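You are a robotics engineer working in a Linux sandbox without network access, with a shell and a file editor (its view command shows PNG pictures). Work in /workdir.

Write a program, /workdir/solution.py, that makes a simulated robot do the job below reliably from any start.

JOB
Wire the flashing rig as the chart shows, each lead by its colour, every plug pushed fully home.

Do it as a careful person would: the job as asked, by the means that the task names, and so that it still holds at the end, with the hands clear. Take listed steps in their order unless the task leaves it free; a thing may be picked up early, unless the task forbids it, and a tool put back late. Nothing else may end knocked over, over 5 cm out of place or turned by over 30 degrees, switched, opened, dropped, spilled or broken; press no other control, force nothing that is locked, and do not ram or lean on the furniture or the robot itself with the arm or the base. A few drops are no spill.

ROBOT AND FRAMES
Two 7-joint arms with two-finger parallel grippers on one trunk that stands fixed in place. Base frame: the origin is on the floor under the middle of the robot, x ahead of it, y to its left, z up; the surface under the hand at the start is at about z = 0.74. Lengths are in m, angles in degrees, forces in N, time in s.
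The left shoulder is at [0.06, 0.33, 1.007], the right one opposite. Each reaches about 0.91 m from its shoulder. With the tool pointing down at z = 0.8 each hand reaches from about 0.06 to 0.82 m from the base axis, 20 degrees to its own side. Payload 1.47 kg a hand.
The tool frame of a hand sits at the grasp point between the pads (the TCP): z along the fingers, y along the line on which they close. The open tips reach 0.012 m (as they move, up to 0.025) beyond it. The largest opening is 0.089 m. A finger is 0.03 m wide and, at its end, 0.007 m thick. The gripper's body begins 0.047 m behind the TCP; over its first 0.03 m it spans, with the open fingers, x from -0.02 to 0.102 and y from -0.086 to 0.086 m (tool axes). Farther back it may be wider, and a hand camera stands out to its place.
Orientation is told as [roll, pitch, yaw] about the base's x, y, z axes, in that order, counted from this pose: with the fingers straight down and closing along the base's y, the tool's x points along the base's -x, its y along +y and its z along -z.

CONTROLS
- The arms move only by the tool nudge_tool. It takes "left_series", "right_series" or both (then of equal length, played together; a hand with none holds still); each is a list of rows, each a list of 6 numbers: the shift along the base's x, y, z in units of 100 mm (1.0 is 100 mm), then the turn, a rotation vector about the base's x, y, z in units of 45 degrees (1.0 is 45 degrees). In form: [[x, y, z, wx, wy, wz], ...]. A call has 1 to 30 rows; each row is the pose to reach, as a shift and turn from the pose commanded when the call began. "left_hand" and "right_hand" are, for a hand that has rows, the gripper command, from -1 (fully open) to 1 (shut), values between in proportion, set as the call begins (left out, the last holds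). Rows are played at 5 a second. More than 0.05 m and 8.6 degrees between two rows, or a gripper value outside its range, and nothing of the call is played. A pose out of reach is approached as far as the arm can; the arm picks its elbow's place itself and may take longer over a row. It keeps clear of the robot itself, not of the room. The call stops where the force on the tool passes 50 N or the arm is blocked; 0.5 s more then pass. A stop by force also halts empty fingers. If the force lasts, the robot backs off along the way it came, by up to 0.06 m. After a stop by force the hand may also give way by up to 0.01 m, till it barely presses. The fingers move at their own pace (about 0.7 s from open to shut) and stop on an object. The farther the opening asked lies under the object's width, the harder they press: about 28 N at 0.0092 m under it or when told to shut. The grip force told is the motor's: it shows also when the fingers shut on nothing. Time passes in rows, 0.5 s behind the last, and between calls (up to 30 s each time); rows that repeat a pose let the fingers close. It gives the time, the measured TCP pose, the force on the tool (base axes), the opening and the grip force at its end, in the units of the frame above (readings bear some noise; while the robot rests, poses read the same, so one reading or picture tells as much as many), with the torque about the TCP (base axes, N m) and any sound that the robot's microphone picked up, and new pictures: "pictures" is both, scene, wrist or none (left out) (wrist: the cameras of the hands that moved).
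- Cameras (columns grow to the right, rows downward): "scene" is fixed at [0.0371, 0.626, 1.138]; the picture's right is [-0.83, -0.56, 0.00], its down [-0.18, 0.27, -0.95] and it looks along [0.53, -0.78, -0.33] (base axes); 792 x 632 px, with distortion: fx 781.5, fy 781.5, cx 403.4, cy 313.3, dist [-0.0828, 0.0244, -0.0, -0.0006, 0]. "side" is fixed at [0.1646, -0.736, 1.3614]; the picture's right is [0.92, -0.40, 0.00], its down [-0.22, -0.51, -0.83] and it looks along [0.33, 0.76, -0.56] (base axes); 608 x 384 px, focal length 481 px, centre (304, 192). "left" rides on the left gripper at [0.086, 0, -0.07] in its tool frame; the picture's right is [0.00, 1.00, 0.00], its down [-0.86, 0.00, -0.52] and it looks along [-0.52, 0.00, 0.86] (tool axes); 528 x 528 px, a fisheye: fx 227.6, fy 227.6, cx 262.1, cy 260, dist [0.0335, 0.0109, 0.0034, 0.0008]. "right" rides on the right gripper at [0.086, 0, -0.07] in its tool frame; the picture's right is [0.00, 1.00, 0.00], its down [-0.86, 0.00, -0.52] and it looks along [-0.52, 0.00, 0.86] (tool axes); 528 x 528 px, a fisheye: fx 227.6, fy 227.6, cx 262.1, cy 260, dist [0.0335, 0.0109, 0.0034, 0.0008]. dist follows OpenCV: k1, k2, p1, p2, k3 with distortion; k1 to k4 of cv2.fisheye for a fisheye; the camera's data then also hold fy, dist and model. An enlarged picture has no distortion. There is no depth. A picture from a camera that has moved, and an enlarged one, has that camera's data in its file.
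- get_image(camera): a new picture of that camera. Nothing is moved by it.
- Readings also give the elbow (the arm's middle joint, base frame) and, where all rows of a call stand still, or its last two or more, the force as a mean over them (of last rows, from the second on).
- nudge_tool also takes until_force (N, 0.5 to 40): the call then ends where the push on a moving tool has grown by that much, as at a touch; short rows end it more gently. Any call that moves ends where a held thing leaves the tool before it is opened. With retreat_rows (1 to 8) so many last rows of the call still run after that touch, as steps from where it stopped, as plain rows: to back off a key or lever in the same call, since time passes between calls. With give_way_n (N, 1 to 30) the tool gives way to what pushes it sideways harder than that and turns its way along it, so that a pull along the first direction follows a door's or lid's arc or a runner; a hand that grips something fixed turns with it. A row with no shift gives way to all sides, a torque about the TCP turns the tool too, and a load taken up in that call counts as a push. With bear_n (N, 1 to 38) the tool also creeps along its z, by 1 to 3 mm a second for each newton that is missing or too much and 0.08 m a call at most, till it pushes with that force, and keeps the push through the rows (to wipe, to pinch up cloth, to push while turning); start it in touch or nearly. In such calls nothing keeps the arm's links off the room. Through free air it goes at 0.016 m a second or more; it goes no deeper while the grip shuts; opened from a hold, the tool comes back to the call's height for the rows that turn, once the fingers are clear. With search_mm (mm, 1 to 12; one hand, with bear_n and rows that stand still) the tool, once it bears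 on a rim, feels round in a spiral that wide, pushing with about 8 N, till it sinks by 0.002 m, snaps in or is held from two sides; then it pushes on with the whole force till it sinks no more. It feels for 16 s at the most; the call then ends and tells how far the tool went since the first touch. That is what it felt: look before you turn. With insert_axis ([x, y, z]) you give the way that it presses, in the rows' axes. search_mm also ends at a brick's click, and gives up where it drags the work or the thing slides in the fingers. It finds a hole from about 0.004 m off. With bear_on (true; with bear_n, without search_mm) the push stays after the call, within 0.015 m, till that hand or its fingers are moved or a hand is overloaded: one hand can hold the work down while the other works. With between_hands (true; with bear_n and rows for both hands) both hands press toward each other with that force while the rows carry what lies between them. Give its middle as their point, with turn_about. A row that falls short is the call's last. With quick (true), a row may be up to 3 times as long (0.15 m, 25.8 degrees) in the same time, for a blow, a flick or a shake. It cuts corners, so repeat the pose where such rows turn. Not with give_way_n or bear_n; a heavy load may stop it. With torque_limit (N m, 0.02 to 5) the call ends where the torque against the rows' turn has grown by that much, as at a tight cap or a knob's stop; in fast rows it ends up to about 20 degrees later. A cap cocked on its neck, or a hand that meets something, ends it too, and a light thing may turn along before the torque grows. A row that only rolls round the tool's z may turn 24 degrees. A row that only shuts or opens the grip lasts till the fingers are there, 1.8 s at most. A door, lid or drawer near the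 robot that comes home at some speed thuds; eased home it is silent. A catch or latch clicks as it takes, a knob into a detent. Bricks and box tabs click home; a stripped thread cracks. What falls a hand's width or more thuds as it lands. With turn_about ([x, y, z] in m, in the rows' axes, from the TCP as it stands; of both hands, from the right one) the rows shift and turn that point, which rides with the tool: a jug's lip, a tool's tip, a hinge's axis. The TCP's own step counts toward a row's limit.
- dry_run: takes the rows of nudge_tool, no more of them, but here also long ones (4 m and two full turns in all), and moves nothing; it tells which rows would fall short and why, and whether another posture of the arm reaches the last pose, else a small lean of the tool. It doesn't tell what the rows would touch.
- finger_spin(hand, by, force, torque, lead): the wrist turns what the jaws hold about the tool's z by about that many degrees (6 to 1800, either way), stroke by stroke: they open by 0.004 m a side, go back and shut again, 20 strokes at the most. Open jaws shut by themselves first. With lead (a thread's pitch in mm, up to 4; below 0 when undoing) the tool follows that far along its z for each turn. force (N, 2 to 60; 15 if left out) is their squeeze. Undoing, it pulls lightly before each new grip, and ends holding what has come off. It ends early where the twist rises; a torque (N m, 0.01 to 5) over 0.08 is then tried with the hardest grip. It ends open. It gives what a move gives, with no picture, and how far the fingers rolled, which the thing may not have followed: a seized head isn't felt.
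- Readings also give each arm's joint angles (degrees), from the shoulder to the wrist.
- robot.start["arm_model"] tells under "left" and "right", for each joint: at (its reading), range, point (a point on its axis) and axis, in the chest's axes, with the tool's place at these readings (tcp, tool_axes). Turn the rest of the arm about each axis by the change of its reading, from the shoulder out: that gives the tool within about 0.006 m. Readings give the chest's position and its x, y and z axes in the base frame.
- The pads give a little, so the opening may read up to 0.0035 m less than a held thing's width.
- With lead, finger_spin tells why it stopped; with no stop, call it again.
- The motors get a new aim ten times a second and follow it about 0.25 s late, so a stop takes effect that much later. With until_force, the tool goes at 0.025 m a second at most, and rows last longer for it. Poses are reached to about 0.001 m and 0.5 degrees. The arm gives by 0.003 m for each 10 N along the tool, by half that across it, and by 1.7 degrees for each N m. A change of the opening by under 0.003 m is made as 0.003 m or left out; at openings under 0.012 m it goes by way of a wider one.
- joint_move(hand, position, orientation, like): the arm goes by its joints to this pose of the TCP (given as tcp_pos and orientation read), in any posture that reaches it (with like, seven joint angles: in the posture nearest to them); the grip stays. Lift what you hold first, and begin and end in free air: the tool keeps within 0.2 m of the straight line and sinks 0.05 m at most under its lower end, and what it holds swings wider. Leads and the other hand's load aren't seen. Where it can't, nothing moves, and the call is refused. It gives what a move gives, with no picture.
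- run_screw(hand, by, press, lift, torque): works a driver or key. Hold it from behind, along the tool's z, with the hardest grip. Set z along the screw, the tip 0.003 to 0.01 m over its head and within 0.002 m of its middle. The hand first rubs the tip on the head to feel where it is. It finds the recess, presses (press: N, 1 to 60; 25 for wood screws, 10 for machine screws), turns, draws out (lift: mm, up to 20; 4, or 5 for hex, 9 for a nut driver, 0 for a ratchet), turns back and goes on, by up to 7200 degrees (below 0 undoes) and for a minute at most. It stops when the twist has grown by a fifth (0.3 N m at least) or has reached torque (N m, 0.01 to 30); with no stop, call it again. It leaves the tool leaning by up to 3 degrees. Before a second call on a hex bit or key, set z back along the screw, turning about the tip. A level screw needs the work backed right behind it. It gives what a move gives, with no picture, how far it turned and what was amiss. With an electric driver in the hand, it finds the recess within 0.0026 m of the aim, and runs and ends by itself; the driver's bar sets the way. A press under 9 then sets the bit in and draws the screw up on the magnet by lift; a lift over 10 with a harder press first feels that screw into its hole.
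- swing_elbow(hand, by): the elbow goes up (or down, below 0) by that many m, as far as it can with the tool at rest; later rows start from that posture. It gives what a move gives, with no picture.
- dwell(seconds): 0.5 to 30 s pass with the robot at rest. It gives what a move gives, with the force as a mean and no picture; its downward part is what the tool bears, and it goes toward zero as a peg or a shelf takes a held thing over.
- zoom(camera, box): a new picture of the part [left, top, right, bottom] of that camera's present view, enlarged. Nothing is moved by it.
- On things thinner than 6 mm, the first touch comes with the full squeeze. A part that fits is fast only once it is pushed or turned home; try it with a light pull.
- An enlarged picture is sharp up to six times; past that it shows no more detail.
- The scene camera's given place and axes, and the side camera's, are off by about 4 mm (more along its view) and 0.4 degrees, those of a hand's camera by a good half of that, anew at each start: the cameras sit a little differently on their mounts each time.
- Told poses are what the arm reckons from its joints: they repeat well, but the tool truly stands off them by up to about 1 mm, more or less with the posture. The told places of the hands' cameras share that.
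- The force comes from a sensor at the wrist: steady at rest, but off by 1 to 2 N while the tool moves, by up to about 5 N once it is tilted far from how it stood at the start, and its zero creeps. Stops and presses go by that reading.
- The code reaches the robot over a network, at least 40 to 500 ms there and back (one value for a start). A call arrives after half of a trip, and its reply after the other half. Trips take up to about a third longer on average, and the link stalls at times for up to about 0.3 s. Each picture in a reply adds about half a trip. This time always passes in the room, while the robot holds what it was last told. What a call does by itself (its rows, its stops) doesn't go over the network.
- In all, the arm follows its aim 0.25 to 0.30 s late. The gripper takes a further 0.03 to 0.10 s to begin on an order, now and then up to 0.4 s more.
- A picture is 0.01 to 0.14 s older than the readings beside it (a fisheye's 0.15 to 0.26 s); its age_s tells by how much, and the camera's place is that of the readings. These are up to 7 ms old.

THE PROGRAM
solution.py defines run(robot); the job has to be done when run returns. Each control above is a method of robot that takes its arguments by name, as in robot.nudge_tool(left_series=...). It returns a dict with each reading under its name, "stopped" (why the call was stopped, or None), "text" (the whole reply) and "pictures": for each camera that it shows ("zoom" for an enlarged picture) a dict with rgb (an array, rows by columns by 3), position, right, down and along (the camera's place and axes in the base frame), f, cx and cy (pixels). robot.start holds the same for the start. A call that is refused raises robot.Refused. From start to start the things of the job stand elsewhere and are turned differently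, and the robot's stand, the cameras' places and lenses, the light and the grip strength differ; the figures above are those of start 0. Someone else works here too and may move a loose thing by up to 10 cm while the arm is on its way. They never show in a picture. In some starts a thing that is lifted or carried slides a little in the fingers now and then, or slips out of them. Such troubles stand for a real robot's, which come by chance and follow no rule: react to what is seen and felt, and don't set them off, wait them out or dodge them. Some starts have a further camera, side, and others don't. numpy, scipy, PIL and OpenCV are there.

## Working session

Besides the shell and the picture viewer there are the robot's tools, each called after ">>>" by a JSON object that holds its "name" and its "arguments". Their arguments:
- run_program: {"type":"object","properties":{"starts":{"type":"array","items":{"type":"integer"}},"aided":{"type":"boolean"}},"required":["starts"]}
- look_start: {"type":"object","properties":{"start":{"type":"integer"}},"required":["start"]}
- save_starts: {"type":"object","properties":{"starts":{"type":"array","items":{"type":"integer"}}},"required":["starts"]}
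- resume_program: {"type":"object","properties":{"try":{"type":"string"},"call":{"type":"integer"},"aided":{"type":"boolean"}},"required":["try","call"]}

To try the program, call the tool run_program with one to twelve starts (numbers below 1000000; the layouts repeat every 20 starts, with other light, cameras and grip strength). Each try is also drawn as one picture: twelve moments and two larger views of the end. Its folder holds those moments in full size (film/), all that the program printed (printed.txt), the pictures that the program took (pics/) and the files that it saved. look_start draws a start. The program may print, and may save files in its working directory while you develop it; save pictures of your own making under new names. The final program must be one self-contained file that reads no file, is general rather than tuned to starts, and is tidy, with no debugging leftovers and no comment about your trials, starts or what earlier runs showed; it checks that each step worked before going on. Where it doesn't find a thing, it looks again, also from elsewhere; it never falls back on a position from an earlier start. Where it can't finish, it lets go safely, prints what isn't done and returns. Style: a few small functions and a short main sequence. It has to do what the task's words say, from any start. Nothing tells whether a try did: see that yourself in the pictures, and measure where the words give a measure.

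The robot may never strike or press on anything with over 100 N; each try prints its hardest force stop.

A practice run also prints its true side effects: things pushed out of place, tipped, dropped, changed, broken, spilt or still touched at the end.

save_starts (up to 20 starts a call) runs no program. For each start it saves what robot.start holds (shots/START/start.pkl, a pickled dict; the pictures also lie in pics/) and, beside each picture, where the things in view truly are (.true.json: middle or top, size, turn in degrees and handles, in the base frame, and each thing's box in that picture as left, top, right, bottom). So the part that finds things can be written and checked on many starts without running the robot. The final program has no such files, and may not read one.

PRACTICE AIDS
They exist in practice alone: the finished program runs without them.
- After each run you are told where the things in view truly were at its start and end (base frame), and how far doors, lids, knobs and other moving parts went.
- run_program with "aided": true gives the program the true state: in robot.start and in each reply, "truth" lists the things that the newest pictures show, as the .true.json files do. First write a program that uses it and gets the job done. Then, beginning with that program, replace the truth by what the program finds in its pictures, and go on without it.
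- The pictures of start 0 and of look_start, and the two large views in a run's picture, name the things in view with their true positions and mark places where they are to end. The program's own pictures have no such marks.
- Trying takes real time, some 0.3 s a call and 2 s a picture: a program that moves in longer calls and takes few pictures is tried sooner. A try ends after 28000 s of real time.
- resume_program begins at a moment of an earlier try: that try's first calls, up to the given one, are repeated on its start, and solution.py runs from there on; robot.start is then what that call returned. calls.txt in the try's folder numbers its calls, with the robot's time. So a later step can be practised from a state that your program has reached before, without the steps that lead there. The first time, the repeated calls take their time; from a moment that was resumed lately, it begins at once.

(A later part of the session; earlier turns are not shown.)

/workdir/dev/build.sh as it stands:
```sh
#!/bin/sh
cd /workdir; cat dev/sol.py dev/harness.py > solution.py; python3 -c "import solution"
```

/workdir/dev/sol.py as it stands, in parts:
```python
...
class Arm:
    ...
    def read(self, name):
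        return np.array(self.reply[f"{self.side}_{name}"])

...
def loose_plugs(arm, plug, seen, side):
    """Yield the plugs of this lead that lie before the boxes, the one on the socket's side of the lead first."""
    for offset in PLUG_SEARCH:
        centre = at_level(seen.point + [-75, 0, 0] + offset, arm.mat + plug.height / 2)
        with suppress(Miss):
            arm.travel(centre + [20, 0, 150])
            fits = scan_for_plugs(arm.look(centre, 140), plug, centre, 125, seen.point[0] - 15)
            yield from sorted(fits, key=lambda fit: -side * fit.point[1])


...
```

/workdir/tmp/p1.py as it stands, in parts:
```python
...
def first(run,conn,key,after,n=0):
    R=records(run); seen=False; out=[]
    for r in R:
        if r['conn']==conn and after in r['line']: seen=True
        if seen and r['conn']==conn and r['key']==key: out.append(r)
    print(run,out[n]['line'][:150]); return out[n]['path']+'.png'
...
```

View /workdir/runs/022_start54/pics/186_zoom.png

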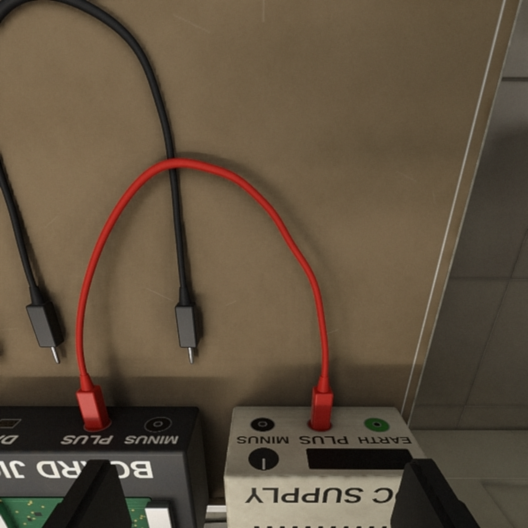

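```bash
cd /workdir; python3 - <<'E'
s=open('dev/sol.py').read()
s=s.replace('''    """Yield the plugs of this lead that lie before the boxes, the one on the socket's side of the lead first."""''','''    """Yield this lead's plugs that lie before the boxes: the clear ones first, of these the one on the given side."""''')
s=s.replace("key=lambda fit: -side * fit.point[1])","key=lambda fit: (fit.score < 0.75, -side * fit.point[1]))")
open('dev/sol.py','w').write(s)
E
awk 'length>120{print FILENAME": "FNR": "length}' dev/sol.py; sh dev/build.sh
```

```text
(no output)
```

>>> {"name": "run_program", "arguments": {"starts": [56,57,59,60,61,62,63,64,70,74,75,65]}}

```text
start 56: the program ran to its end; ended at 728 s after 444 calls; force stops 0; side effects: none; picture: runs/023_start56/film.png
truly, at the start (base frame, m): red lead middle [0.283, 0.235, 0.749]; red plug middle [0.38, 0.281, 0.752], turned -90.0 degrees; red plug middle [0.38, 0.189, 0.752], turned -90.0 degrees; black lead middle [0.284, 0.095, 0.749]; black plug middle [0.38, 0.141, 0.752], turned -90.0 degrees; black plug middle [0.38, 0.049, 0.752], turned -90.0 degrees; yellow lead middle [0.283, -0.045, 0.749]; yellow plug middle [0.379, 0.001, 0.752], turned -90.0 degrees; yellow plug middle [0.379, -0.091, 0.752], turned -90.0 degrees; white lead middle [0.284, -0.185, 0.749]; white plug middle [0.377, -0.139, 0.751], turned -90.0 degrees; white plug middle [0.377, -0.231, 0.751], turned -90.0 degrees; bench supply middle [0.492, 0.23, 0.785], turned -90.0 degrees; board jig middle [0.492, 0.062, 0.778], turned -90.0 degrees; wiring chart middle [0.695, 0.054, 0.873], turned -86.0 degrees; service box middle [0.492, -0.09, 0.774], turned -90.0 degrees
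truly, at the end (base frame, m): red lead middle [0.341, 0.153, 0.76]; red plug middle [0.431, 0.23, 0.772], turned -89.0 degrees; red plug middle [0.432, 0.075, 0.772], turned -90.0 degrees; black lead middle [0.336, 0.155, 0.759]; black plug middle [0.432, 0.19, 0.772], turned -90.0 degrees; black plug middle [0.432, 0.117, 0.772], turned -90.0 degrees; yellow lead middle [0.336, -0.026, 0.759]; yellow plug middle [0.431, 0.012, 0.772], turned -91.0 degrees; yellow plug middle [0.431, -0.066, 0.772], turned -89.0 degrees; white lead middle [0.337, -0.158, 0.76]; white plug middle [0.429, -0.114, 0.772], turned -90.0 degrees; white plug middle [0.43, -0.203, 0.772], turned -90.0 degrees; bench supply middle [0.494, 0.23, 0.785], turned -90.0 degrees; mini computer middle [0.494, -0.203, 0.774], turned -90.0 degrees; service box middle [0.494, -0.09, 0.774], turned -90.0 degrees; board jig middle [0.494, 0.062, 0.778], turned -90.0 degrees
All eight plugs are home.

start 57: the program ran to its end; ended at 765 s after 456 calls; force stops 0; side effects: none; picture: runs/023_start57/film.png
truly, at the start (base frame, m): red lead middle [0.39, 0.279, 0.749]; red plug middle [0.488, 0.324, 0.752], turned -91.0 degrees; red plug middle [0.486, 0.232, 0.752], turned -91.0 degrees; black lead middle [0.389, 0.139, 0.749]; black plug middle [0.486, 0.184, 0.752], turned -91.0 degrees; black plug middle [0.485, 0.092, 0.752], turned -91.0 degrees; yellow lead middle [0.387, -0.001, 0.749]; yellow plug middle [0.483, 0.044, 0.752], turned -91.0 degrees; yellow plug middle [0.482, -0.048, 0.752], turned -91.0 degrees; white lead middle [0.385, -0.141, 0.749]; white plug middle [0.48, -0.096, 0.751], turned -91.0 degrees; white plug middle [0.478, -0.188, 0.751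], turned -91.0 degrees; service box middle [0.595, -0.049, 0.774], turned -91.0 degrees; mini computer middle [0.593, -0.162, 0.774], turned -91.0 degrees; brown work mat middle [0.484, 0.068, 0.747], turned -91.0 degrees; board jig middle [0.597, 0.103, 0.778], turned -91.0 degrees
truly, at the end (base frame, m): red lead middle [0.448, 0.196, 0.76]; red plug middle [0.539, 0.272, 0.772], turned -91.0 degrees; red plug middle [0.538, 0.117, 0.772], turned -91.0 degrees; black lead middle [0.443, 0.199, 0.759]; black plug middle [0.539, 0.232, 0.772], turned -91.0 degrees; black plug middle [0.538, 0.159, 0.772], turned -91.0 degrees; yellow lead middle [0.44, 0.017, 0.76]; yellow plug middle [0.536, 0.054, 0.772], turned -91.0 degrees; yellow plug middle [0.535, -0.024, 0.772], turned -90.0 degrees; white lead middle [0.439, -0.113, 0.759]; white plug middle [0.533, -0.072, 0.772], turned -91.0 degrees; white plug middle [0.531, -0.161, 0.771], turned -91.0 degrees; bench supply middle [0.601, 0.271, 0.785], turned -91.0 degrees; mini computer middle [0.596, -0.162, 0.774], turned -91.0 degrees; board jig middle [0.6, 0.103, 0.778], turned -91.0 degrees; brown work mat middle [0.487, 0.068, 0.747], turned -91.0 degrees
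All eight plugs are home.

start 59: the program ran to its end; ended at 735 s after 458 calls; force stops 0; side effects: none; picture: runs/023_start59/film.png
truly, at the start (base frame, m): red lead middle [0.281, 0.17, 0.749]; red plug middle [0.377, 0.218, 0.752], turned -89.0 degrees; red plug middle [0.378, 0.126, 0.752], turned -89.0 degrees; black lead middle [0.284, 0.03, 0.749]; black plug middle [0.379, 0.078, 0.752], turned -89.0 degrees; black plug middle [0.38, -0.014, 0.752], turned -89.0 degrees; yellow lead middle [0.285, -0.11, 0.749]; yellow plug middle [0.381, -0.062, 0.752], turned -89.0 degrees; yellow plug middle [0.382, -0.154, 0.752], turned -89.0 degrees; white lead middle [0.288, -0.25, 0.749]; white plug middle [0.381, -0.202, 0.751], turned -89.0 degrees; white plug middle [0.382, -0.294, 0.751], turned -89.0 degrees; bench supply middle [0.49, 0.168, 0.785], turned -89.0 degrees; board jig middle [0.492, 0.0, 0.778], turned -89.0 degrees; service box middle [0.494, -0.152, 0.774], turned -89.0 degrees; brown work mat middle [0.381, -0.038, 0.747], turned -89.0 degrees
truly, at the end (base frame, m): red lead middle [0.341, 0.089, 0.76]; red plug middle [0.431, 0.168, 0.772], turned -89.0 degrees; red plug middle [0.433, 0.013, 0.772], turned -90.0 degrees; black lead middle [0.336, 0.092, 0.759]; black plug middle [0.431, 0.128, 0.772], turned -89.0 degrees; black plug middle [0.433, 0.055, 0.772], turned -89.0 degrees; yellow lead middle [0.338, -0.09, 0.76]; yellow plug middle [0.433, -0.05, 0.772], turned -89.0 degrees; yellow plug middle [0.435, -0.129, 0.772], turned -89.0 degrees; white lead middle [0.341, -0.222, 0.76]; white plug middle [0.433, -0.177, 0.772], turned -89.0 degrees; white plug middle [0.435, -0.265, 0.772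], turned -89.0 degrees; mini computer middle [0.499, -0.265, 0.774], turned -89.0 degrees; bench supply middle [0.493, 0.169, 0.785], turned -89.0 degrees; service box middle [0.497, -0.152, 0.774], turned -89.0 degrees; brown work mat middle [0.383, -0.038, 0.747], turned -89.0 degrees
All eight plugs are home.

start 60: the program ran to its end; ended at 757 s after 467 calls; force stops 0; side effects: none; picture: runs/023_start60/film.png
truly, at the start (base frame, m): red lead middle [0.383, 0.135, 0.749]; red plug middle [0.48, 0.181, 0.752], turned -90.0 degrees; red plug middle [0.48, 0.089, 0.752], turned -90.0 degrees; black lead middle [0.384, -0.005, 0.749]; black plug middle [0.48, 0.041, 0.752], turned -90.0 degrees; black plug middle [0.48, -0.051, 0.752], turned -90.0 degrees; yellow lead middle [0.383, -0.145, 0.749]; yellow plug middle [0.479, -0.099, 0.752], turned -90.0 degrees; yellow plug middle [0.479, -0.191, 0.752], turned -90.0 degrees; white lead middle [0.384, -0.285, 0.749]; white plug middle [0.477, -0.239, 0.751], turned -90.0 degrees; white plug middle [0.477, -0.331, 0.751], turned -90.0 degrees; bench supply middle [0.592, 0.13, 0.785], turned -90.0 degrees; mini computer middle [0.592, -0.303, 0.774], turned -90.0 degrees; board jig middle [0.592, -0.038, 0.778], turned -90.0 degrees; brown work mat middle [0.48, -0.075, 0.747], turned -90.0 degrees
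truly, at the end (base frame, m): red lead middle [0.442, 0.053, 0.76]; red plug middle [0.532, 0.13, 0.772], turned -90.0 degrees; red plug middle [0.533, -0.025, 0.772], turned -90.0 degrees; black lead middle [0.437, 0.055, 0.759]; black plug middle [0.532, 0.09, 0.772], turned -90.0 degrees; black plug middle [0.532, 0.017, 0.772], turned -90.0 degrees; yellow lead middle [0.437, -0.126, 0.759]; yellow plug middle [0.532, -0.088, 0.772], turned -90.0 degrees; yellow plug middle [0.532, -0.166, 0.772], turned -90.0 degrees; white lead middle [0.437, -0.259, 0.76]; white plug middle [0.53, -0.214, 0.772], turned -90.0 degrees; white plug middle [0.53, -0.303, 0.772], turned -90.0 degrees; mini computer middle [0.594, -0.303, 0.774], turned -90.0 degrees; service box middle [0.595, -0.19, 0.774], turned -90.0 degrees; bench supply middle [0.595, 0.13, 0.785], turned -90.0 degrees; brown work mat middle [0.482, -0.075, 0.747], turned -90.0 degrees
All eight plugs are home.

start 61: the program ran to its end; ended at 738 s after 448 calls; force stops 0; side effects: none; picture: runs/023_start61/film.png
truly, at the start (base frame, m): red lead middle [0.283, 0.185, 0.749]; red plug middle [0.38, 0.231, 0.752], turned -90.0 degrees; red plug middle [0.38, 0.139, 0.752], turned -90.0 degrees; black lead middle [0.284, 0.045, 0.749]; black plug middle [0.38, 0.091, 0.752], turned -90.0 degrees; black plug middle [0.38, -0.001, 0.752], turned -90.0 degrees; yellow lead middle [0.284, -0.095, 0.749]; yellow plug middle [0.38, -0.049, 0.752], turned -90.0 degrees; yellow plug middle [0.38, -0.141, 0.752], turned -90.0 degrees; white lead middle [0.284, -0.235, 0.749]; white plug middle [0.378, -0.189, 0.751], turned -90.0 degrees; white plug middle [0.378, -0.281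, 0.751], turned -90.0 degrees; mini computer middle [0.492, -0.253, 0.774], turned -90.0 degrees; service box middle [0.492, -0.14, 0.774], turned -90.0 degrees; bench supply middle [0.492, 0.18, 0.785], turned -90.0 degrees; board jig middle [0.492, 0.012, 0.778], turned -90.0 degrees
truly, at the end (base frame, m): red lead middle [0.342, 0.103, 0.76]; red plug middle [0.432, 0.18, 0.772], turned -89.0 degrees; red plug middle [0.432, 0.025, 0.772], turned -90.0 degrees; black lead middle [0.337, 0.105, 0.759]; black plug middle [0.432, 0.14, 0.772], turned -90.0 degrees; black plug middle [0.432, 0.067, 0.772], turned -90.0 degrees; yellow lead middle [0.337, -0.075, 0.759]; yellow plug middle [0.432, -0.037, 0.772], turned -90.0 degrees; yellow plug middle [0.432, -0.116, 0.772], turned -90.0 degrees; white lead middle [0.337, -0.209, 0.76]; white plug middle [0.43, -0.164, 0.772], turned -90.0 degrees; white plug middle [0.43, -0.254, 0.772], turned -90.0 degrees; mini computer middle [0.494, -0.253, 0.774], turned -90.0 degrees; bench supply middle [0.494, 0.18, 0.785], turned -90.0 degrees; service box middle [0.495, -0.14, 0.774], turned -90.0 degrees
All eight plugs are home.

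start 62: the program ran to its end; ended at 735 s after 460 calls; force stops 0; side effects: none; picture: runs/023_start62/film.png
truly, at the start (base frame, m): red lead middle [0.329, 0.131, 0.749]; red plug middle [0.426, 0.177, 0.752], turned -90.0 degrees; red plug middle [0.426, 0.085, 0.752], turned -90.0 degrees; black lead middle [0.329, -0.009, 0.749]; black plug middle [0.426, 0.037, 0.752], turned -90.0 degrees; black plug middle [0.426, -0.055, 0.752], turned -90.0 degrees; yellow lead middle [0.329, -0.149, 0.749]; yellow plug middle [0.425, -0.103, 0.752], turned -90.0 degrees; yellow plug middle [0.425, -0.195, 0.752], turned -90.0 degrees; white lead middle [0.329, -0.289, 0.749]; white plug middle [0.423, -0.243, 0.751], turned -90.0 degrees; white plug middle [0.423, -0.335, 0.751], turned -90.0 degrees; service box middle [0.538, -0.194, 0.774], turned -90.0 degrees; mini computer middle [0.538, -0.307, 0.774], turned -90.0 degrees; brown work mat middle [0.426, -0.079, 0.747], turned -90.0 degrees; board jig middle [0.538, -0.042, 0.778], turned -90.0 degrees
truly, at the end (base frame, m): red lead middle [0.387, 0.049, 0.76]; red plug middle [0.478, 0.126, 0.772], turned -90.0 degrees; red plug middle [0.478, -0.029, 0.772], turned -90.0 degrees; black lead middle [0.382, 0.052, 0.759]; black plug middle [0.478, 0.086, 0.772], turned -90.0 degrees; black plug middle [0.478, 0.013, 0.772], turned -90.0 degrees; yellow lead middle [0.382, -0.129, 0.759]; yellow plug middle [0.478, -0.092, 0.772], turned -91.0 degrees; yellow plug middle [0.477, -0.17, 0.772], turned -90.0 degrees; white lead middle [0.383, -0.262, 0.76]; white plug middle [0.476, -0.218, 0.772], turned -90.0 degrees; white plug middle [0.476, -0.307, 0.772], turned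 -90.0 degrees; mini computer middle [0.54, -0.307, 0.774], turned -90.0 degrees; service box middle [0.54, -0.194, 0.774], turned -90.0 degrees; bench supply middle [0.54, 0.126, 0.785], turned -90.0 degrees; brown work mat middle [0.428, -0.079, 0.747], turned -90.0 degrees
All eight plugs are home.

start 63: the program ran to its end; ended at 799 s after 454 calls; force stops 0; side effects: none; picture: runs/023_start63/film.png
truly, at the start (base frame, m): red lead middle [0.383, 0.236, 0.749]; red plug middle [0.48, 0.281, 0.752], turned -90.0 degrees; red plug middle [0.48, 0.189, 0.752], turned -90.0 degrees; black lead middle [0.382, 0.095, 0.749]; black plug middle [0.479, 0.141, 0.752], turned -90.0 degrees; black plug middle [0.478, 0.049, 0.752], turned -90.0 degrees; yellow lead middle [0.381, -0.044, 0.749]; yellow plug middle [0.477, 0.001, 0.752], turned -90.0 degrees; yellow plug middle [0.477, -0.091, 0.752], turned -90.0 degrees; white lead middle [0.38, -0.185, 0.749]; white plug middle [0.474, -0.139, 0.751], turned -90.0 degrees; white plug middle [0.474, -0.231, 0.751], turned -90.0 degrees; mini computer middle [0.588, -0.204, 0.774], turned -90.0 degrees; service box middle [0.589, -0.091, 0.774], turned -90.0 degrees; bench supply middle [0.592, 0.229, 0.785], turned -90.0 degrees; brown work mat middle [0.478, 0.025, 0.747], turned -90.0 degrees
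truly, at the end (base frame, m): red lead middle [0.441, 0.153, 0.76]; red plug middle [0.532, 0.229, 0.772], turned -90.0 degrees; red plug middle [0.531, 0.075, 0.772], turned -91.0 degrees; black lead middle [0.436, 0.156, 0.759]; black plug middle [0.532, 0.19, 0.772], turned -91.0 degrees; black plug middle [0.531, 0.116, 0.772], turned -90.0 degrees; yellow lead middle [0.434, -0.025, 0.759]; yellow plug middle [0.53, 0.012, 0.772], turned -91.0 degrees; yellow plug middle [0.529, -0.066, 0.772], turned -90.0 degrees; white lead middle [0.434, -0.158, 0.759]; white plug middle [0.527, -0.114, 0.772], turned -90.0 degrees; white plug middle [0.526, -0.204, 0.772], turned -90.0 degrees; bench supply middle [0.594, 0.229, 0.785], turned -90.0 degrees; mini computer middle [0.59, -0.204, 0.774], turned -90.0 degrees; service box middle [0.592, -0.091, 0.774], turned -90.0 degrees
All eight plugs are home.

start 64: the program ran to its end; ended at 859 s after 464 calls; force stops 0; side effects: none; picture: runs/023_start64/film.png
truly, at the start (base frame, m): red lead middle [0.289, 0.122, 0.749]; red plug middle [0.386, 0.166, 0.752], turned -91.0 degrees; red plug middle [0.384, 0.074, 0.752], turned -91.0 degrees; black lead middle [0.286, -0.019, 0.749]; black plug middle [0.383, 0.026, 0.752], turned -91.0 degrees; black plug middle [0.381, -0.066, 0.752], turned -91.0 degrees; yellow lead middle [0.283, -0.158, 0.749]; yellow plug middle [0.38, -0.114, 0.752], turned -91.0 degrees; yellow plug middle [0.378, -0.206, 0.752], turned -91.0 degrees; white lead middle [0.281, -0.299, 0.749]; white plug middle [0.375, -0.254, 0.751], turned -91.0 degrees; white plug middle [0.374, -0.346, 0.751], turned -91.0 degrees; bench supply middle [0.497,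 0.113, 0.785], turned -91.0 degrees; board jig middle [0.494, -0.055, 0.778], turned -91.0 degrees; service box middle [0.491, -0.207, 0.774], turned -91.0 degrees; mini computer middle [0.489, -0.32, 0.774], turned -91.0 degrees
truly, at the end (base frame, m): red lead middle [0.346, 0.038, 0.76]; red plug middle [0.438, 0.113, 0.772], turned -91.0 degrees; red plug middle [0.435, -0.041, 0.772], turned -92.0 degrees; black lead middle [0.341, 0.041, 0.759]; black plug middle [0.437, 0.074, 0.772], turned -91.0 degrees; black plug middle [0.436, 0.001, 0.772], turned -91.0 degrees; yellow lead middle [0.337, -0.141, 0.759]; yellow plug middle [0.433, -0.104, 0.772], turned -91.0 degrees; yellow plug middle [0.432, -0.182, 0.772], turned -91.0 degrees; white lead middle [0.335, -0.273, 0.76]; white plug middle [0.429, -0.23, 0.772], turned -91.0 degrees; white plug middle [0.427, -0.319, 0.772], turned -91.0 degrees; mini computer middle [0.491, -0.32, 0.774], turned -91.0 degrees; service box middle [0.494, -0.208, 0.774], turned -91.0 degrees; bench supply middle [0.5, 0.112, 0.785], turned -91.0 degrees; brown work mat middle [0.383, -0.09, 0.747], turned -91.0 degrees
All eight plugs are home.

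start 70: the program ran to its end; ended at 707 s after 457 calls; force stops 0; side effects: none; picture: runs/023_start70/film.png
truly, at the start (base frame, m): red lead middle [0.283, 0.285, 0.749]; red plug middle [0.38, 0.331, 0.752], turned -90.0 degrees; red plug middle [0.38, 0.239, 0.752], turned -90.0 degrees; black lead middle [0.284, 0.145, 0.749]; black plug middle [0.38, 0.191, 0.752], turned -90.0 degrees; black plug middle [0.38, 0.099, 0.752], turned -90.0 degrees; yellow lead middle [0.283, 0.005, 0.749]; yellow plug middle [0.379, 0.051, 0.752], turned -90.0 degrees; yellow plug middle [0.379, -0.041, 0.752], turned -90.0 degrees; white lead middle [0.284, -0.135, 0.749]; white plug middle [0.377, -0.089, 0.751], turned -90.0 degrees; white plug middle [0.377, -0.181, 0.751], turned -90.0 degrees; service box middle [0.492, -0.04, 0.774], turned -90.0 degrees; mini computer middle [0.492, -0.153, 0.774], turned -90.0 degrees; board jig middle [0.492, 0.112, 0.778], turned -90.0 degrees; bench supply middle [0.492, 0.28, 0.785], turned -90.0 degrees
truly, at the end (base frame, m): red lead middle [0.341, 0.203, 0.76]; red plug middle [0.432, 0.28, 0.772], turned -90.0 degrees; red plug middle [0.432, 0.125, 0.772], turned -90.0 degrees; black lead middle [0.337, 0.205, 0.759]; black plug middle [0.432, 0.24, 0.772], turned -90.0 degrees; black plug middle [0.432, 0.167, 0.772], turned -90.0 degrees; yellow lead middle [0.336, 0.024, 0.76]; yellow plug middle [0.432, 0.062, 0.772], turned -90.0 degrees; yellow plug middle [0.432, -0.016, 0.772], turned -89.0 degrees; white lead middle [0.337, -0.108, 0.76]; white plug middle [0.43, -0.064, 0.772], turned -90.0 degrees; white plug middle [0.43, -0.153, 0.772], turned -90.0 degrees; bench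 supply middle [0.494, 0.28, 0.785], turned -90.0 degrees; mini computer middle [0.494, -0.153, 0.774], turned -90.0 degrees; board jig middle [0.494, 0.112, 0.778], turned -90.0 degrees; brown work mat middle [0.382, 0.075, 0.747], turned -90.0 degrees
All eight plugs are home.

start 74: the program ran to its end; ended at 805 s after 463 calls; force stops 1, the hardest at 50 N; side effects: none; picture: runs/023_start74/film.png
truly, at the start (base frame, m): red lead middle [0.283, 0.135, 0.749]; red plug middle [0.38, 0.181, 0.752], turned -90.0 degrees; red plug middle [0.38, 0.089, 0.752], turned -90.0 degrees; black lead middle [0.284, -0.005, 0.749]; black plug middle [0.38, 0.041, 0.752], turned -90.0 degrees; black plug middle [0.38, -0.051, 0.752], turned -90.0 degrees; yellow lead middle [0.284, -0.145, 0.749]; yellow plug middle [0.38, -0.099, 0.752], turned -90.0 degrees; yellow plug middle [0.38, -0.191, 0.752], turned -90.0 degrees; white lead middle [0.284, -0.285, 0.749]; white plug middle [0.378, -0.239, 0.751], turned -90.0 degrees; white plug middle [0.378, -0.331, 0.751], turned -90.0 degrees; bench supply middle [0.492, 0.13, 0.785], turned -90.0 degrees; service box middle [0.492, -0.19, 0.774], turned -90.0 degrees; mini computer middle [0.492, -0.303, 0.774], turned -90.0 degrees; board jig middle [0.492, -0.038, 0.778], turned -90.0 degrees
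truly, at the end (base frame, m): red lead middle [0.342, 0.053, 0.76]; red plug middle [0.432, 0.13, 0.772], turned -90.0 degrees; red plug middle [0.433, -0.025, 0.772], turned -90.0 degrees; black lead middle [0.337, 0.056, 0.759]; black plug middle [0.432, 0.09, 0.772], turned -90.0 degrees; black plug middle [0.432, 0.017, 0.772], turned -90.0 degrees; yellow lead middle [0.337, -0.126, 0.759]; yellow plug middle [0.432, -0.088, 0.772], turned -90.0 degrees; yellow plug middle [0.432, -0.166, 0.772], turned -89.0 degrees; white lead middle [0.337, -0.258, 0.76]; white plug middle [0.43, -0.214, 0.772], turned -90.0 degrees; white plug middle [0.43, -0.303, 0.772], turned -90.0 degrees; mini computer middle [0.495, -0.303, 0.774], turned -90.0 degrees; service box middle [0.495, -0.19, 0.774], turned -90.0 degrees; bench supply middle [0.494, 0.13, 0.785], turned -90.0 degrees; brown work mat middle [0.382, -0.075, 0.747], turned -90.0 degrees
All eight plugs are home.

start 75: the program ran to its end; ended at 785 s after 446 calls; force stops 0; side effects: none; picture: runs/023_start75/film.png
truly, at the start (base frame, m): red lead middle [0.337, 0.175, 0.749]; red plug middle [0.434, 0.22, 0.752], turned -91.0 degrees; red plug middle [0.433, 0.128, 0.752], turned -91.0 degrees; black lead middle [0.336, 0.035, 0.749]; black plug middle [0.432, 0.08, 0.752], turned -91.0 degrees; black plug middle [0.431, -0.012, 0.752], turned -91.0 degrees; yellow lead middle [0.334, -0.105, 0.749]; yellow plug middle [0.43, -0.06, 0.752], turned -91.0 degrees; yellow plug middle [0.429, -0.152, 0.752], turned -91.0 degrees; white lead middle [0.332, -0.245, 0.749]; white plug middle [0.426, -0.2, 0.751], turned -91.0 degrees; white plug middle [0.425, -0.292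, 0.751], turned -91.0 degrees; service box middle [0.541, -0.153, 0.774], turned -91.0 degrees; mini computer middle [0.54, -0.266, 0.774], turned -91.0 degrees; brown work mat middle [0.431, -0.036, 0.747], turned -91.0 degrees; bench supply middle [0.546, 0.167, 0.785], turned -91.0 degrees
truly, at the end (base frame, m): red lead middle [0.394, 0.092, 0.76]; red plug middle [0.485, 0.168, 0.772], turned -90.0 degrees; red plug middle [0.484, 0.013, 0.772], turned -91.0 degrees; black lead middle [0.389, 0.094, 0.759]; black plug middle [0.485, 0.128, 0.772], turned -91.0 degrees; black plug middle [0.484, 0.055, 0.772], turned -91.0 degrees; yellow lead middle [0.387, -0.086, 0.759]; yellow plug middle [0.483, -0.05, 0.772], turned -91.0 degrees; yellow plug middle [0.481, -0.128, 0.772], turned -91.0 degrees; white lead middle [0.385, -0.218, 0.76]; white plug middle [0.479, -0.175, 0.772], turned -91.0 degrees; white plug middle [0.478, -0.265, 0.772], turned -91.0 degrees; mini computer middle [0.542, -0.266, 0.774], turned -91.0 degrees; bench supply middle [0.548, 0.167, 0.785], turned -91.0 degrees; service box middle [0.544, -0.153, 0.774], turned -91.0 degrees; brown work mat middle [0.433, -0.036, 0.747], turned -91.0 degrees
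All eight plugs are home.

start 65: the program ran to its end; ended at 947 s after 502 calls; force stops 0; side effects: none; picture: runs/023_start65/film.png
truly, at the start (base frame, m): red lead middle [0.386, 0.222, 0.749]; red plug middle [0.482, 0.269, 0.752], turned -90.0 degrees; red plug middle [0.482, 0.177, 0.752], turned -90.0 degrees; black lead middle [0.387, 0.082, 0.749]; black plug middle [0.483, 0.129, 0.752], turned -90.0 degrees; black plug middle [0.484, 0.037, 0.752], turned -90.0 degrees; yellow lead middle [0.388, -0.058, 0.749]; yellow plug middle [0.483, -0.011, 0.752], turned -90.0 degrees; yellow plug middle [0.484, -0.103, 0.752], turned -90.0 degrees; white lead middle [0.389, -0.198, 0.749]; white plug middle [0.483, -0.151, 0.751], turned -90.0 degrees; white plug middle [0.483, -0.243, 0.751], turned -90.0 degrees; bench supply middle [0.594, 0.219, 0.785], turned -90.0 degrees; mini computer middle [0.598, -0.214, 0.774], turned -90.0 degrees; service box middle [0.597, -0.101, 0.774], turned -90.0 degrees; board jig middle [0.595, 0.051, 0.778], turned -90.0 degrees
truly, at the end (base frame, m): red lead middle [0.444, 0.141, 0.76]; red plug middle [0.534, 0.218, 0.772], turned -89.0 degrees; red plug middle [0.536, 0.064, 0.772], turned -90.0 degrees; black lead middle [0.44, 0.143, 0.759]; black plug middle [0.535, 0.178, 0.772], turned -90.0 degrees; black plug middle [0.536, 0.106, 0.772], turned -90.0 degrees; yellow lead middle [0.441, -0.038, 0.76]; yellow plug middle [0.536, 0.001, 0.772], turned -90.0 degrees; yellow plug middle [0.537, -0.077, 0.772], turned -89.0 degrees; white lead middle [0.443, -0.17, 0.76]; white plug middle [0.535, -0.125, 0.772], turned -90.0 degrees; white plug middle [0.536, -0.215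, 0.772], turned -90.0 degrees; bench supply middle [0.597, 0.219, 0.785], turned -89.0 degrees; mini computer middle [0.6, -0.214, 0.774], turned -89.0 degrees; service box middle [0.599, -0.101, 0.774], turned -90.0 degrees
red lead to BOARD JIG PLUS: the plug slid in the fingers
red lead to BOARD JIG PLUS: the plug slid in the fingers
All eight plugs are home.
```

```bash
cd /workdir; python3 dev/summ.py runs/023_*; cp dev/sol.py dev/sol_v5.py; grep -n -B14 -A12 "50 N" runs/023_start74/log.txt | cut -c1-230
```

```text
023_start56 surv 0.81 lab 0.86 empty 0.90 0.52 full 0.92 0.63 gap -6.00 -0.01 close 0.93 like 0.73 slide 0.15 lineup 0.79 H [772.52, 772.41] pushes 8 q7 153.9
023_start57 surv 0.76 lab 0.86 empty 0.91 0.34 full 0.93 0.63 gap -1.53 0.41 close 0.93 like 0.73 slide 0.88 lineup 0.80 H [770.99, 771.94] pushes 8 q7 160.0
023_start59 surv 0.82 lab 0.86 empty 0.91 0.46 full 0.92 0.61 gap -3.64 -0.13 close 0.93 like 0.74 slide 0.14 lineup 0.82 H [771.52, 772.32] pushes 8 q7 153.9
023_start60 surv 0.84 lab 0.86 empty 0.90 0.53 full 0.92 0.63 gap -3.57 -0.16 close 0.92 like 0.62 slide 0.21 lineup 0.76 H [770.96, 770.32] pushes 8 q7 155.1
023_start61 surv 0.77 lab 0.86 empty 0.89 0.40 full 0.92 0.64 gap -2.39 -0.59 close 0.93 like 0.67 slide 0.04 lineup 0.83 H [771.52, 771.3] pushes 8 q7 153.7
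023_start62 surv 0.79 lab 0.86 empty 0.91 0.36 full 0.90 0.64 gap -6.00 0.13 close 0.92 like 0.60 slide 0.12 lineup 0.77 H [772.56, 771.3] pushes 8 q7 154.5
023_start63 surv 0.82 lab 0.86 empty 0.91 0.34 full 0.92 0.63 gap -3.24 -0.47 close 0.92 like 0.74 slide 0.22 lineup 0.82 H [772.95, 771.97] pushes 8 q7 158.0
023_start64 surv 0.68 lab 0.86 empty 0.91 0.36 full 0.94 0.63 gap -1.71 -0.46 close 0.93 like 0.72 slide 0.16 lineup 0.80 H [773.59, 772.06] pushes 8 q7 154.1
023_start65 surv 0.85 lab 0.86 empty 0.91 0.44 full 0.94 0.62 gap -2.22 -0.47 close 0.93 like 0.66 slide 1.19 lineup 0.82 H [772.46, 770.38] pushes 8 q7 157.4
      !! line_up red BOARD JIG PLUS Miss('the plug slid in the fingers')
      !! insert red BOARD JIG PLUS Miss('the plug slid in the fingers')
      !! line_up red BOARD JIG PLUS Miss('the plug slid in the fingers')
      !! insert red BOARD JIG PLUS Miss('the plug slid in the fingers')
023_start70 surv 0.84 lab 0.86 empty 0.92 0.34 full 0.90 0.62 gap -5.10 -0.15 close 0.73 like 0.64 slide 0.16 lineup 0.81 H [771.95, 770.71] pushes 8 q7 156.5
023_start74 surv 0.86 lab 0.86 empty 0.91 0.38 full 0.92 0.61 gap -4.62 -0.51 close 0.93 like 0.64 slide 0.18 lineup 0.78 H [772.01, 772.12] pushes 8 q7 153.7
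      336 nudge r t=581.9 [-0.0, -0.0, -11.0, 0.0, 0.0, 0.0] {'until_force': 3} p [374.4, -239.4, 771.0] o [-0.1, 0.0, 0.3] F [-3.0, 1.0, 4.7] w 0.0243 q7 -126.5 stopped in row
023_start75 surv 0.73 lab 0.86 empty 0.88 0.45 full 0.94 0.62 gap -2.03 -0.06 close 0.93 like 0.68 slide 0.19 lineup 0.77 H [771.85, 770.14] pushes 8 q7 154.3
450-== rear white S(0.30,[ 433.9 -205.5  772.1],-0.1) gap -4.28
451-== inspect_socket white SERVICE BOX HOST [S(0.97,[ 443.4 -213.7  772.1],-0.1), None]
452-   327 nudge r t=565.3 [0.0, 0.0, 43.1, 0.0, 0.0, 0.0]  p [396.7, -212.4, 865.1] o [0.0, 0.0, -0.2] F [-0.9, 0.5, 0.5] w 0.0887 q7 -129.3  
453-   328 nudge r t=566.8 [-8.3, -1.3, 36.0, 0.0, 0.0, 0.2]  p [388.6, -213.9, 901.0] o [0.0, 0.0, -0.2] F [-1.0, 0.5, 0.5] w 0.0887 q7 -128.7  
454-   329 zoom [137, 77, 387, 327] cam in hand [-85.5  -0.4  69.1] [148.92  -0.12  90.05] 
455-== scan_for_plugs white [S(0.94,[ 378.5 -239.8  751.1],-0.3), S(0.78,[ 378.8 -330.9  751.1],1.6)]
456-   330 nudge r t=569.1 [-10.1, -25.9, -36.0, 0.0, 0.0, -0.1]  p [377.8, -239.1, 865.3] o [0.0, 0.0, -0.2] F [-0.8, 0.6, 0.3] w 0.0887 q7 -129.8  
457-   331 nudge r t=571.4 [0.7, -0.7, -29.2, 0.0, 0.0, -0.1] {'until_force': 8} p [378.7, -240.5, 836.2] o [0.0, 0.0, -0.2] F [-1.3, 0.7, 0.5] w 0.0887 q7 -128.9  
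458-   332 zoom [206, 194, 319, 308] cam in hand [-85.4   0.2  69.3] [148.94  -0.12  90.06] 
459-== close white S(0.95,[ 379.  -239.   751.1],-0.1) off [0.42 0.85 0.  ]
460-== find_plug white S(0.95,[ 379.  -239.   751.1],-0.1)
461-   333 nudge r t=573.7 [0.0, 0.0, 0.0, 0.0, 0.0, 0.0] {'right_hand': 0.44} p [378.7, -240.5, 836.3] o [0.0, 0.0, -0.2] F [-1.2, 0.6, 0.4] w 0.0243 q7 -128.9  
462-   334 nudge r t=575.1 [-3.7, 1.6, 0.0, 0.0, 0.0, 0.1] {'until_force': 8} p [375.6, -238.6, 836.3] o [0.0, 0.0, -0.2] F [-1.0, 0.8, 0.3] w 0.0243 q7 -128.5  
463-   335 nudge r t=578.6 [-0.6, -0.3, -60.2, 0.0, 0.0, 0.1] {'until_force': 8} p [374.6, -239.6, 775.2] o [0.0, 0.1, 0.3] F [-1.0, 0.8, 0.7] w 0.0243 q7 -126.9  
464:   336 nudge r t=581.9 [-0.0, -0.0, -11.0, 0.0, 0.0, 0.0] {'until_force': 3} p [374.4, -239.4, 771.0] o [-0.1, 0.0, 0.3] F [-3.0, 1.0, 4.7] w 0.0243 q7 -126.5 stopped in row 13 (right hand): the force on the tool passed its li
465-   337 nudge r t=583.3 [0.0, 0.0, 2.0, 0.0, 0.0, 0.0]  p [374.2, -239.3, 773.2] o [0.0, 0.1, 0.3] F [-1.0, 0.7, 0.4] w 0.0243 q7 -126.7  
466-   338 nudge r t=584.7 [0.8, 0.4, 0.5, 0.0, -0.1, -0.4] {'until_force': 8} p [375.3, -238.9, 774.2] o [0.0, 0.1, -0.2] F [-0.8, 0.5, 0.4] w 0.0243 q7 -126.4  
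467-   339 nudge r t=586.2 [0.0, 0.0, 0.0, 0.0, 0.0, 0.0] {'right_hand': 1.0} p [375.3, -238.8, 774.3] o [0.0, 0.0, -0.2] F [-0.9, 0.5, 0.7] w 0.016 q7 -126.4  
468-   340 zoom [199, 249, 324, 373] cam in hand [-85.4  -0.2  69. ] [148.98  -0.05  90.05] 
469-== pick_up white G(reach=[ 26.66  -0.   -23.18],top=[  0.57  32.72 118.53])
470-   341 nudge r t=589.2 [0.0, 0.0, 37.8, 0.0, 0.0, 0.0] {'until_force': 8} p [374.9, -239.5, 811.7] o [0.0, 0.1, -0.2] F [-1.0, 0.8, 0.4] w 0.016 q7 -128.3  
471-   342 nudge r t=592.0 [31.8, 25.8, 0.4, -0.0, -0.1, 0.1] {'until_force': 8} p [407.3, -212.9, 811.8] o [0.0, 0.0, -0.2] F [-0.7, 0.4, 0.2] w 0.016 q7 -128.5  
472-   343 nudge r t=593.9 [-0.6, -0.8, -16.5, 0.0, 0.0, 0.1] {'until_force': 8} p [406.3, -214.4, 795.4] o [0.1, -0.3, 0.3] F [-0.9, 0.7, 0.4] w 0.016 q7 -128.0  
473-   344 zoom [199, 254, 327, 381] cam in hand [-85.34   0.17  69.05] [148.9   -0.08  90.02] 
474-== slide 0.93 -0.18
475-== line_up white SERVICE BOX HOST [G(reach=[ 26.85   0.35 -22.98],top=[  0.57  32.72 118.53]), S(0.95,[ 442.9 -213.7  772.1],-0.1)]
476-   345 nudge r t=595.7 [7.3, 0.4, -0.3, -0.1, 0.3, -0.4] {'until_force': 8} p [413.3, -213.8, 795.1] o [-0.1, 0.1, -0.3] F [-0.9, 0.8, 0.4] w 0.016 q7 -128.1  
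```

```bash
cd /workdir; ls runs/023_start74; grep -n "^336\|^ *336" runs/023_start74/calls.txt | cut -c1-600; grep -c "until_force': 3" runs/023_start74/log.txt; grep -h "until_force': 3" runs/02[123]_*/log.txt | sed 's/.*F \[/F [/' | sed 's/w 0.0[0-9]* q7 [-0-9.]*//' | sed 's/F \[[^]]*\]//' | sed 's/row [0-9]*/row/' | sort | uniq -c | sort -rn | head
```

```text
calls.txt
film
film.png
log.txt
pics
printed.txt
solution.py
336:336 581.9 s nudge_tool
8
    137   stopped in row (left hand): the force on the tool changed by as much as was asked; the commanded pose now l 
    115   stopped in row (right hand): the force on the tool changed by as much as was asked; the commanded pose now  
      5   stopped in row (left hand): the force on the tool changed by as much as was asked; the commanded pose now li 
      4   stopped in row (right hand): the force on the tool changed by as much as was asked; the commanded pose now l 
      1   stopped in row (right hand): the force on the tool passed its limit at 50 N (the readings are from after th 
```

```bash
cd /workdir; grep -n "^== inspect_socket\|^!!\|FAULT\|fault\|50 N\|thud" runs/019_start31/log.txt | cut -c1-200 | head -70
```

```text
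50:== inspect_socket red DC SUPPLY PLUS [S(0.91,[544.2 281.  771.7],-0.0), None]
79:!! FAULT deaf
103:== inspect_socket red DC SUPPLY PLUS [S(0.94,[544.9 281.  771.7],-0.1), 0]
132:== inspect_socket red DC SUPPLY PLUS [S(0.94,[546.5 281.4 771.7],-0.6), 0]
143:== inspect_socket red BOARD JIG PLUS [S(0.91,[545.7 126.3 771.7],-0.3), None]
164:!! FAULT drop 0.32038676995268167
170:!! line_up red BOARD JIG PLUS Miss('the plug slipped out')
171:!! insert red BOARD JIG PLUS Miss('the plug slipped out')
182:== inspect_socket red BOARD JIG PLUS [S(0.91,[545.4 126.1 771.7],-0.2), None]
222:!! pick_up red Miss('the hand was stopped on its way')
235:== inspect_socket red BOARD JIG PLUS [S(0.91,[545.9 126.3 771.7],-0.4), None]
308:== inspect_socket red BOARD JIG PLUS [S(0.95,[556.3 125.1 771.7],-3.1), 0]
317:!! measure_socket DC SUPPLY MINUS Miss('the socket is not where it was sighted')
318:!! inspect_socket black DC SUPPLY MINUS Miss('the socket is not where it was sighted')
346:== inspect_socket black DC SUPPLY MINUS [S(0.94,[560.4 217.7 771.7],-4.0), None]
365:!! FAULT off [0.         0.01386629 1.79994659]
400:== inspect_socket black DC SUPPLY MINUS [S(0.85,[563.  217.4 771.7],-3.1), 0]
411:== inspect_socket black BOARD JIG MINUS [S(0.92,[559.1 166.8 771.7],-3.3), None]
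432:!! FAULT drop 0.3165029477335386
439:!! line_up black BOARD JIG MINUS Miss('the plug slipped out')
440:!! insert black BOARD JIG MINUS Miss('the plug slipped out')
451:== inspect_socket black BOARD JIG MINUS [S(0.93,[559.  167.1 771.7],-3.3), None]
477:!! pick_up black Miss('the hand was stopped on its way')
490:== inspect_socket black BOARD JIG MINUS [S(0.92,[559.2 167.  771.7],-3.3), None]
541:== inspect_socket black BOARD JIG MINUS [S(0.89,[559.8 167.6 771.7],-3.5), 1.86]
552:== inspect_socket yellow BOARD JIG DATA [S(0.92,[553.2  62.5 771.7],-3.6), None]
573:!! FAULT drop 0.400426377808599
579:!! line_up yellow BOARD JIG DATA Miss('the plug slipped out')
580:!! insert yellow BOARD JIG DATA Miss('the plug slipped out')
591:== inspect_socket yellow BOARD JIG DATA [S(0.91,[553.8  62.7 771.7],-3.5), None]
641:== inspect_socket yellow BOARD JIG DATA [S(0.89,[556.6  60.7 771.7],-2.3), 0]
678:== inspect_socket yellow SERVICE BOX JIG [S(0.93,[550.1 -16.1 769.9],-2.6), None]
707:!! FAULT deaf
731:== inspect_socket yellow SERVICE BOX JIG [S(0.88,[552.7 -16.  769.9],-2.8), 0]
766:== inspect_socket yellow SERVICE BOX JIG [S(0.87,[556.1 -16.5 769.9],-2.7), 0.3]
777:== inspect_socket white SERVICE BOX HOST [S(0.95,[553.8 -65.  769.9],-2.3), None]
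806:!! FAULT deaf
828:== inspect_socket white SERVICE BOX HOST [S(0.90,[555.3 -65.1 769.9],-2.2), 0]
869:== inspect_socket white SERVICE BOX HOST [S(0.88,[559.3 -68.6 769.9],0.0), 0]
880:== inspect_socket white COMPUTER TOOL [S(0.95,[ 555.6 -151.4  769.9],-1.0), None]
926:== inspect_socket white COMPUTER TOOL [S(0.94,[ 557.5 -151.5  769.9],-1.1), 0]
937:!! measure_socket DC SUPPLY PLUS Miss('the socket is not where it was sighted')
938:!! inspect_socket red DC SUPPLY PLUS Miss('the socket is not where it was sighted')
966:== inspect_socket red DC SUPPLY PLUS [S(0.93,[569.5 257.4 771.7],-2.1), 0]
977:== inspect_socket red BOARD JIG PLUS [S(0.95,[565.9 124.7 771.7],-1.2), 0.09]
988:== inspect_socket black DC SUPPLY MINUS [S(0.89,[568.  218.2 771.7],-2.2), 0]
999:== inspect_socket black BOARD JIG MINUS [S(0.90,[566.5 166.9 771.7],-1.2), 3.75]
1030:== inspect_socket black BOARD JIG MINUS [S(0.88,[569.1 167.5 771.7],-1.9), 3.42]
1061:== inspect_socket black BOARD JIG MINUS [S(0.88,[570.8 167.4 771.7],-1.9), 4.4]
1072:== inspect_socket yellow BOARD JIG DATA [S(0.91,[567.5  61.7 771.7],-2.0), 0]
1085:== inspect_socket yellow SERVICE BOX JIG [S(0.88,[561.9 -19.9 769.9],0.0), 0.07]
1096:== inspect_socket white SERVICE BOX HOST [S(0.90,[562.4 -68.4 769.9],0.0), 0]
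1107:== inspect_socket white COMPUTER TOOL [S(0.93,[ 561.  -151.4  769.9],-1.1), 0]
```

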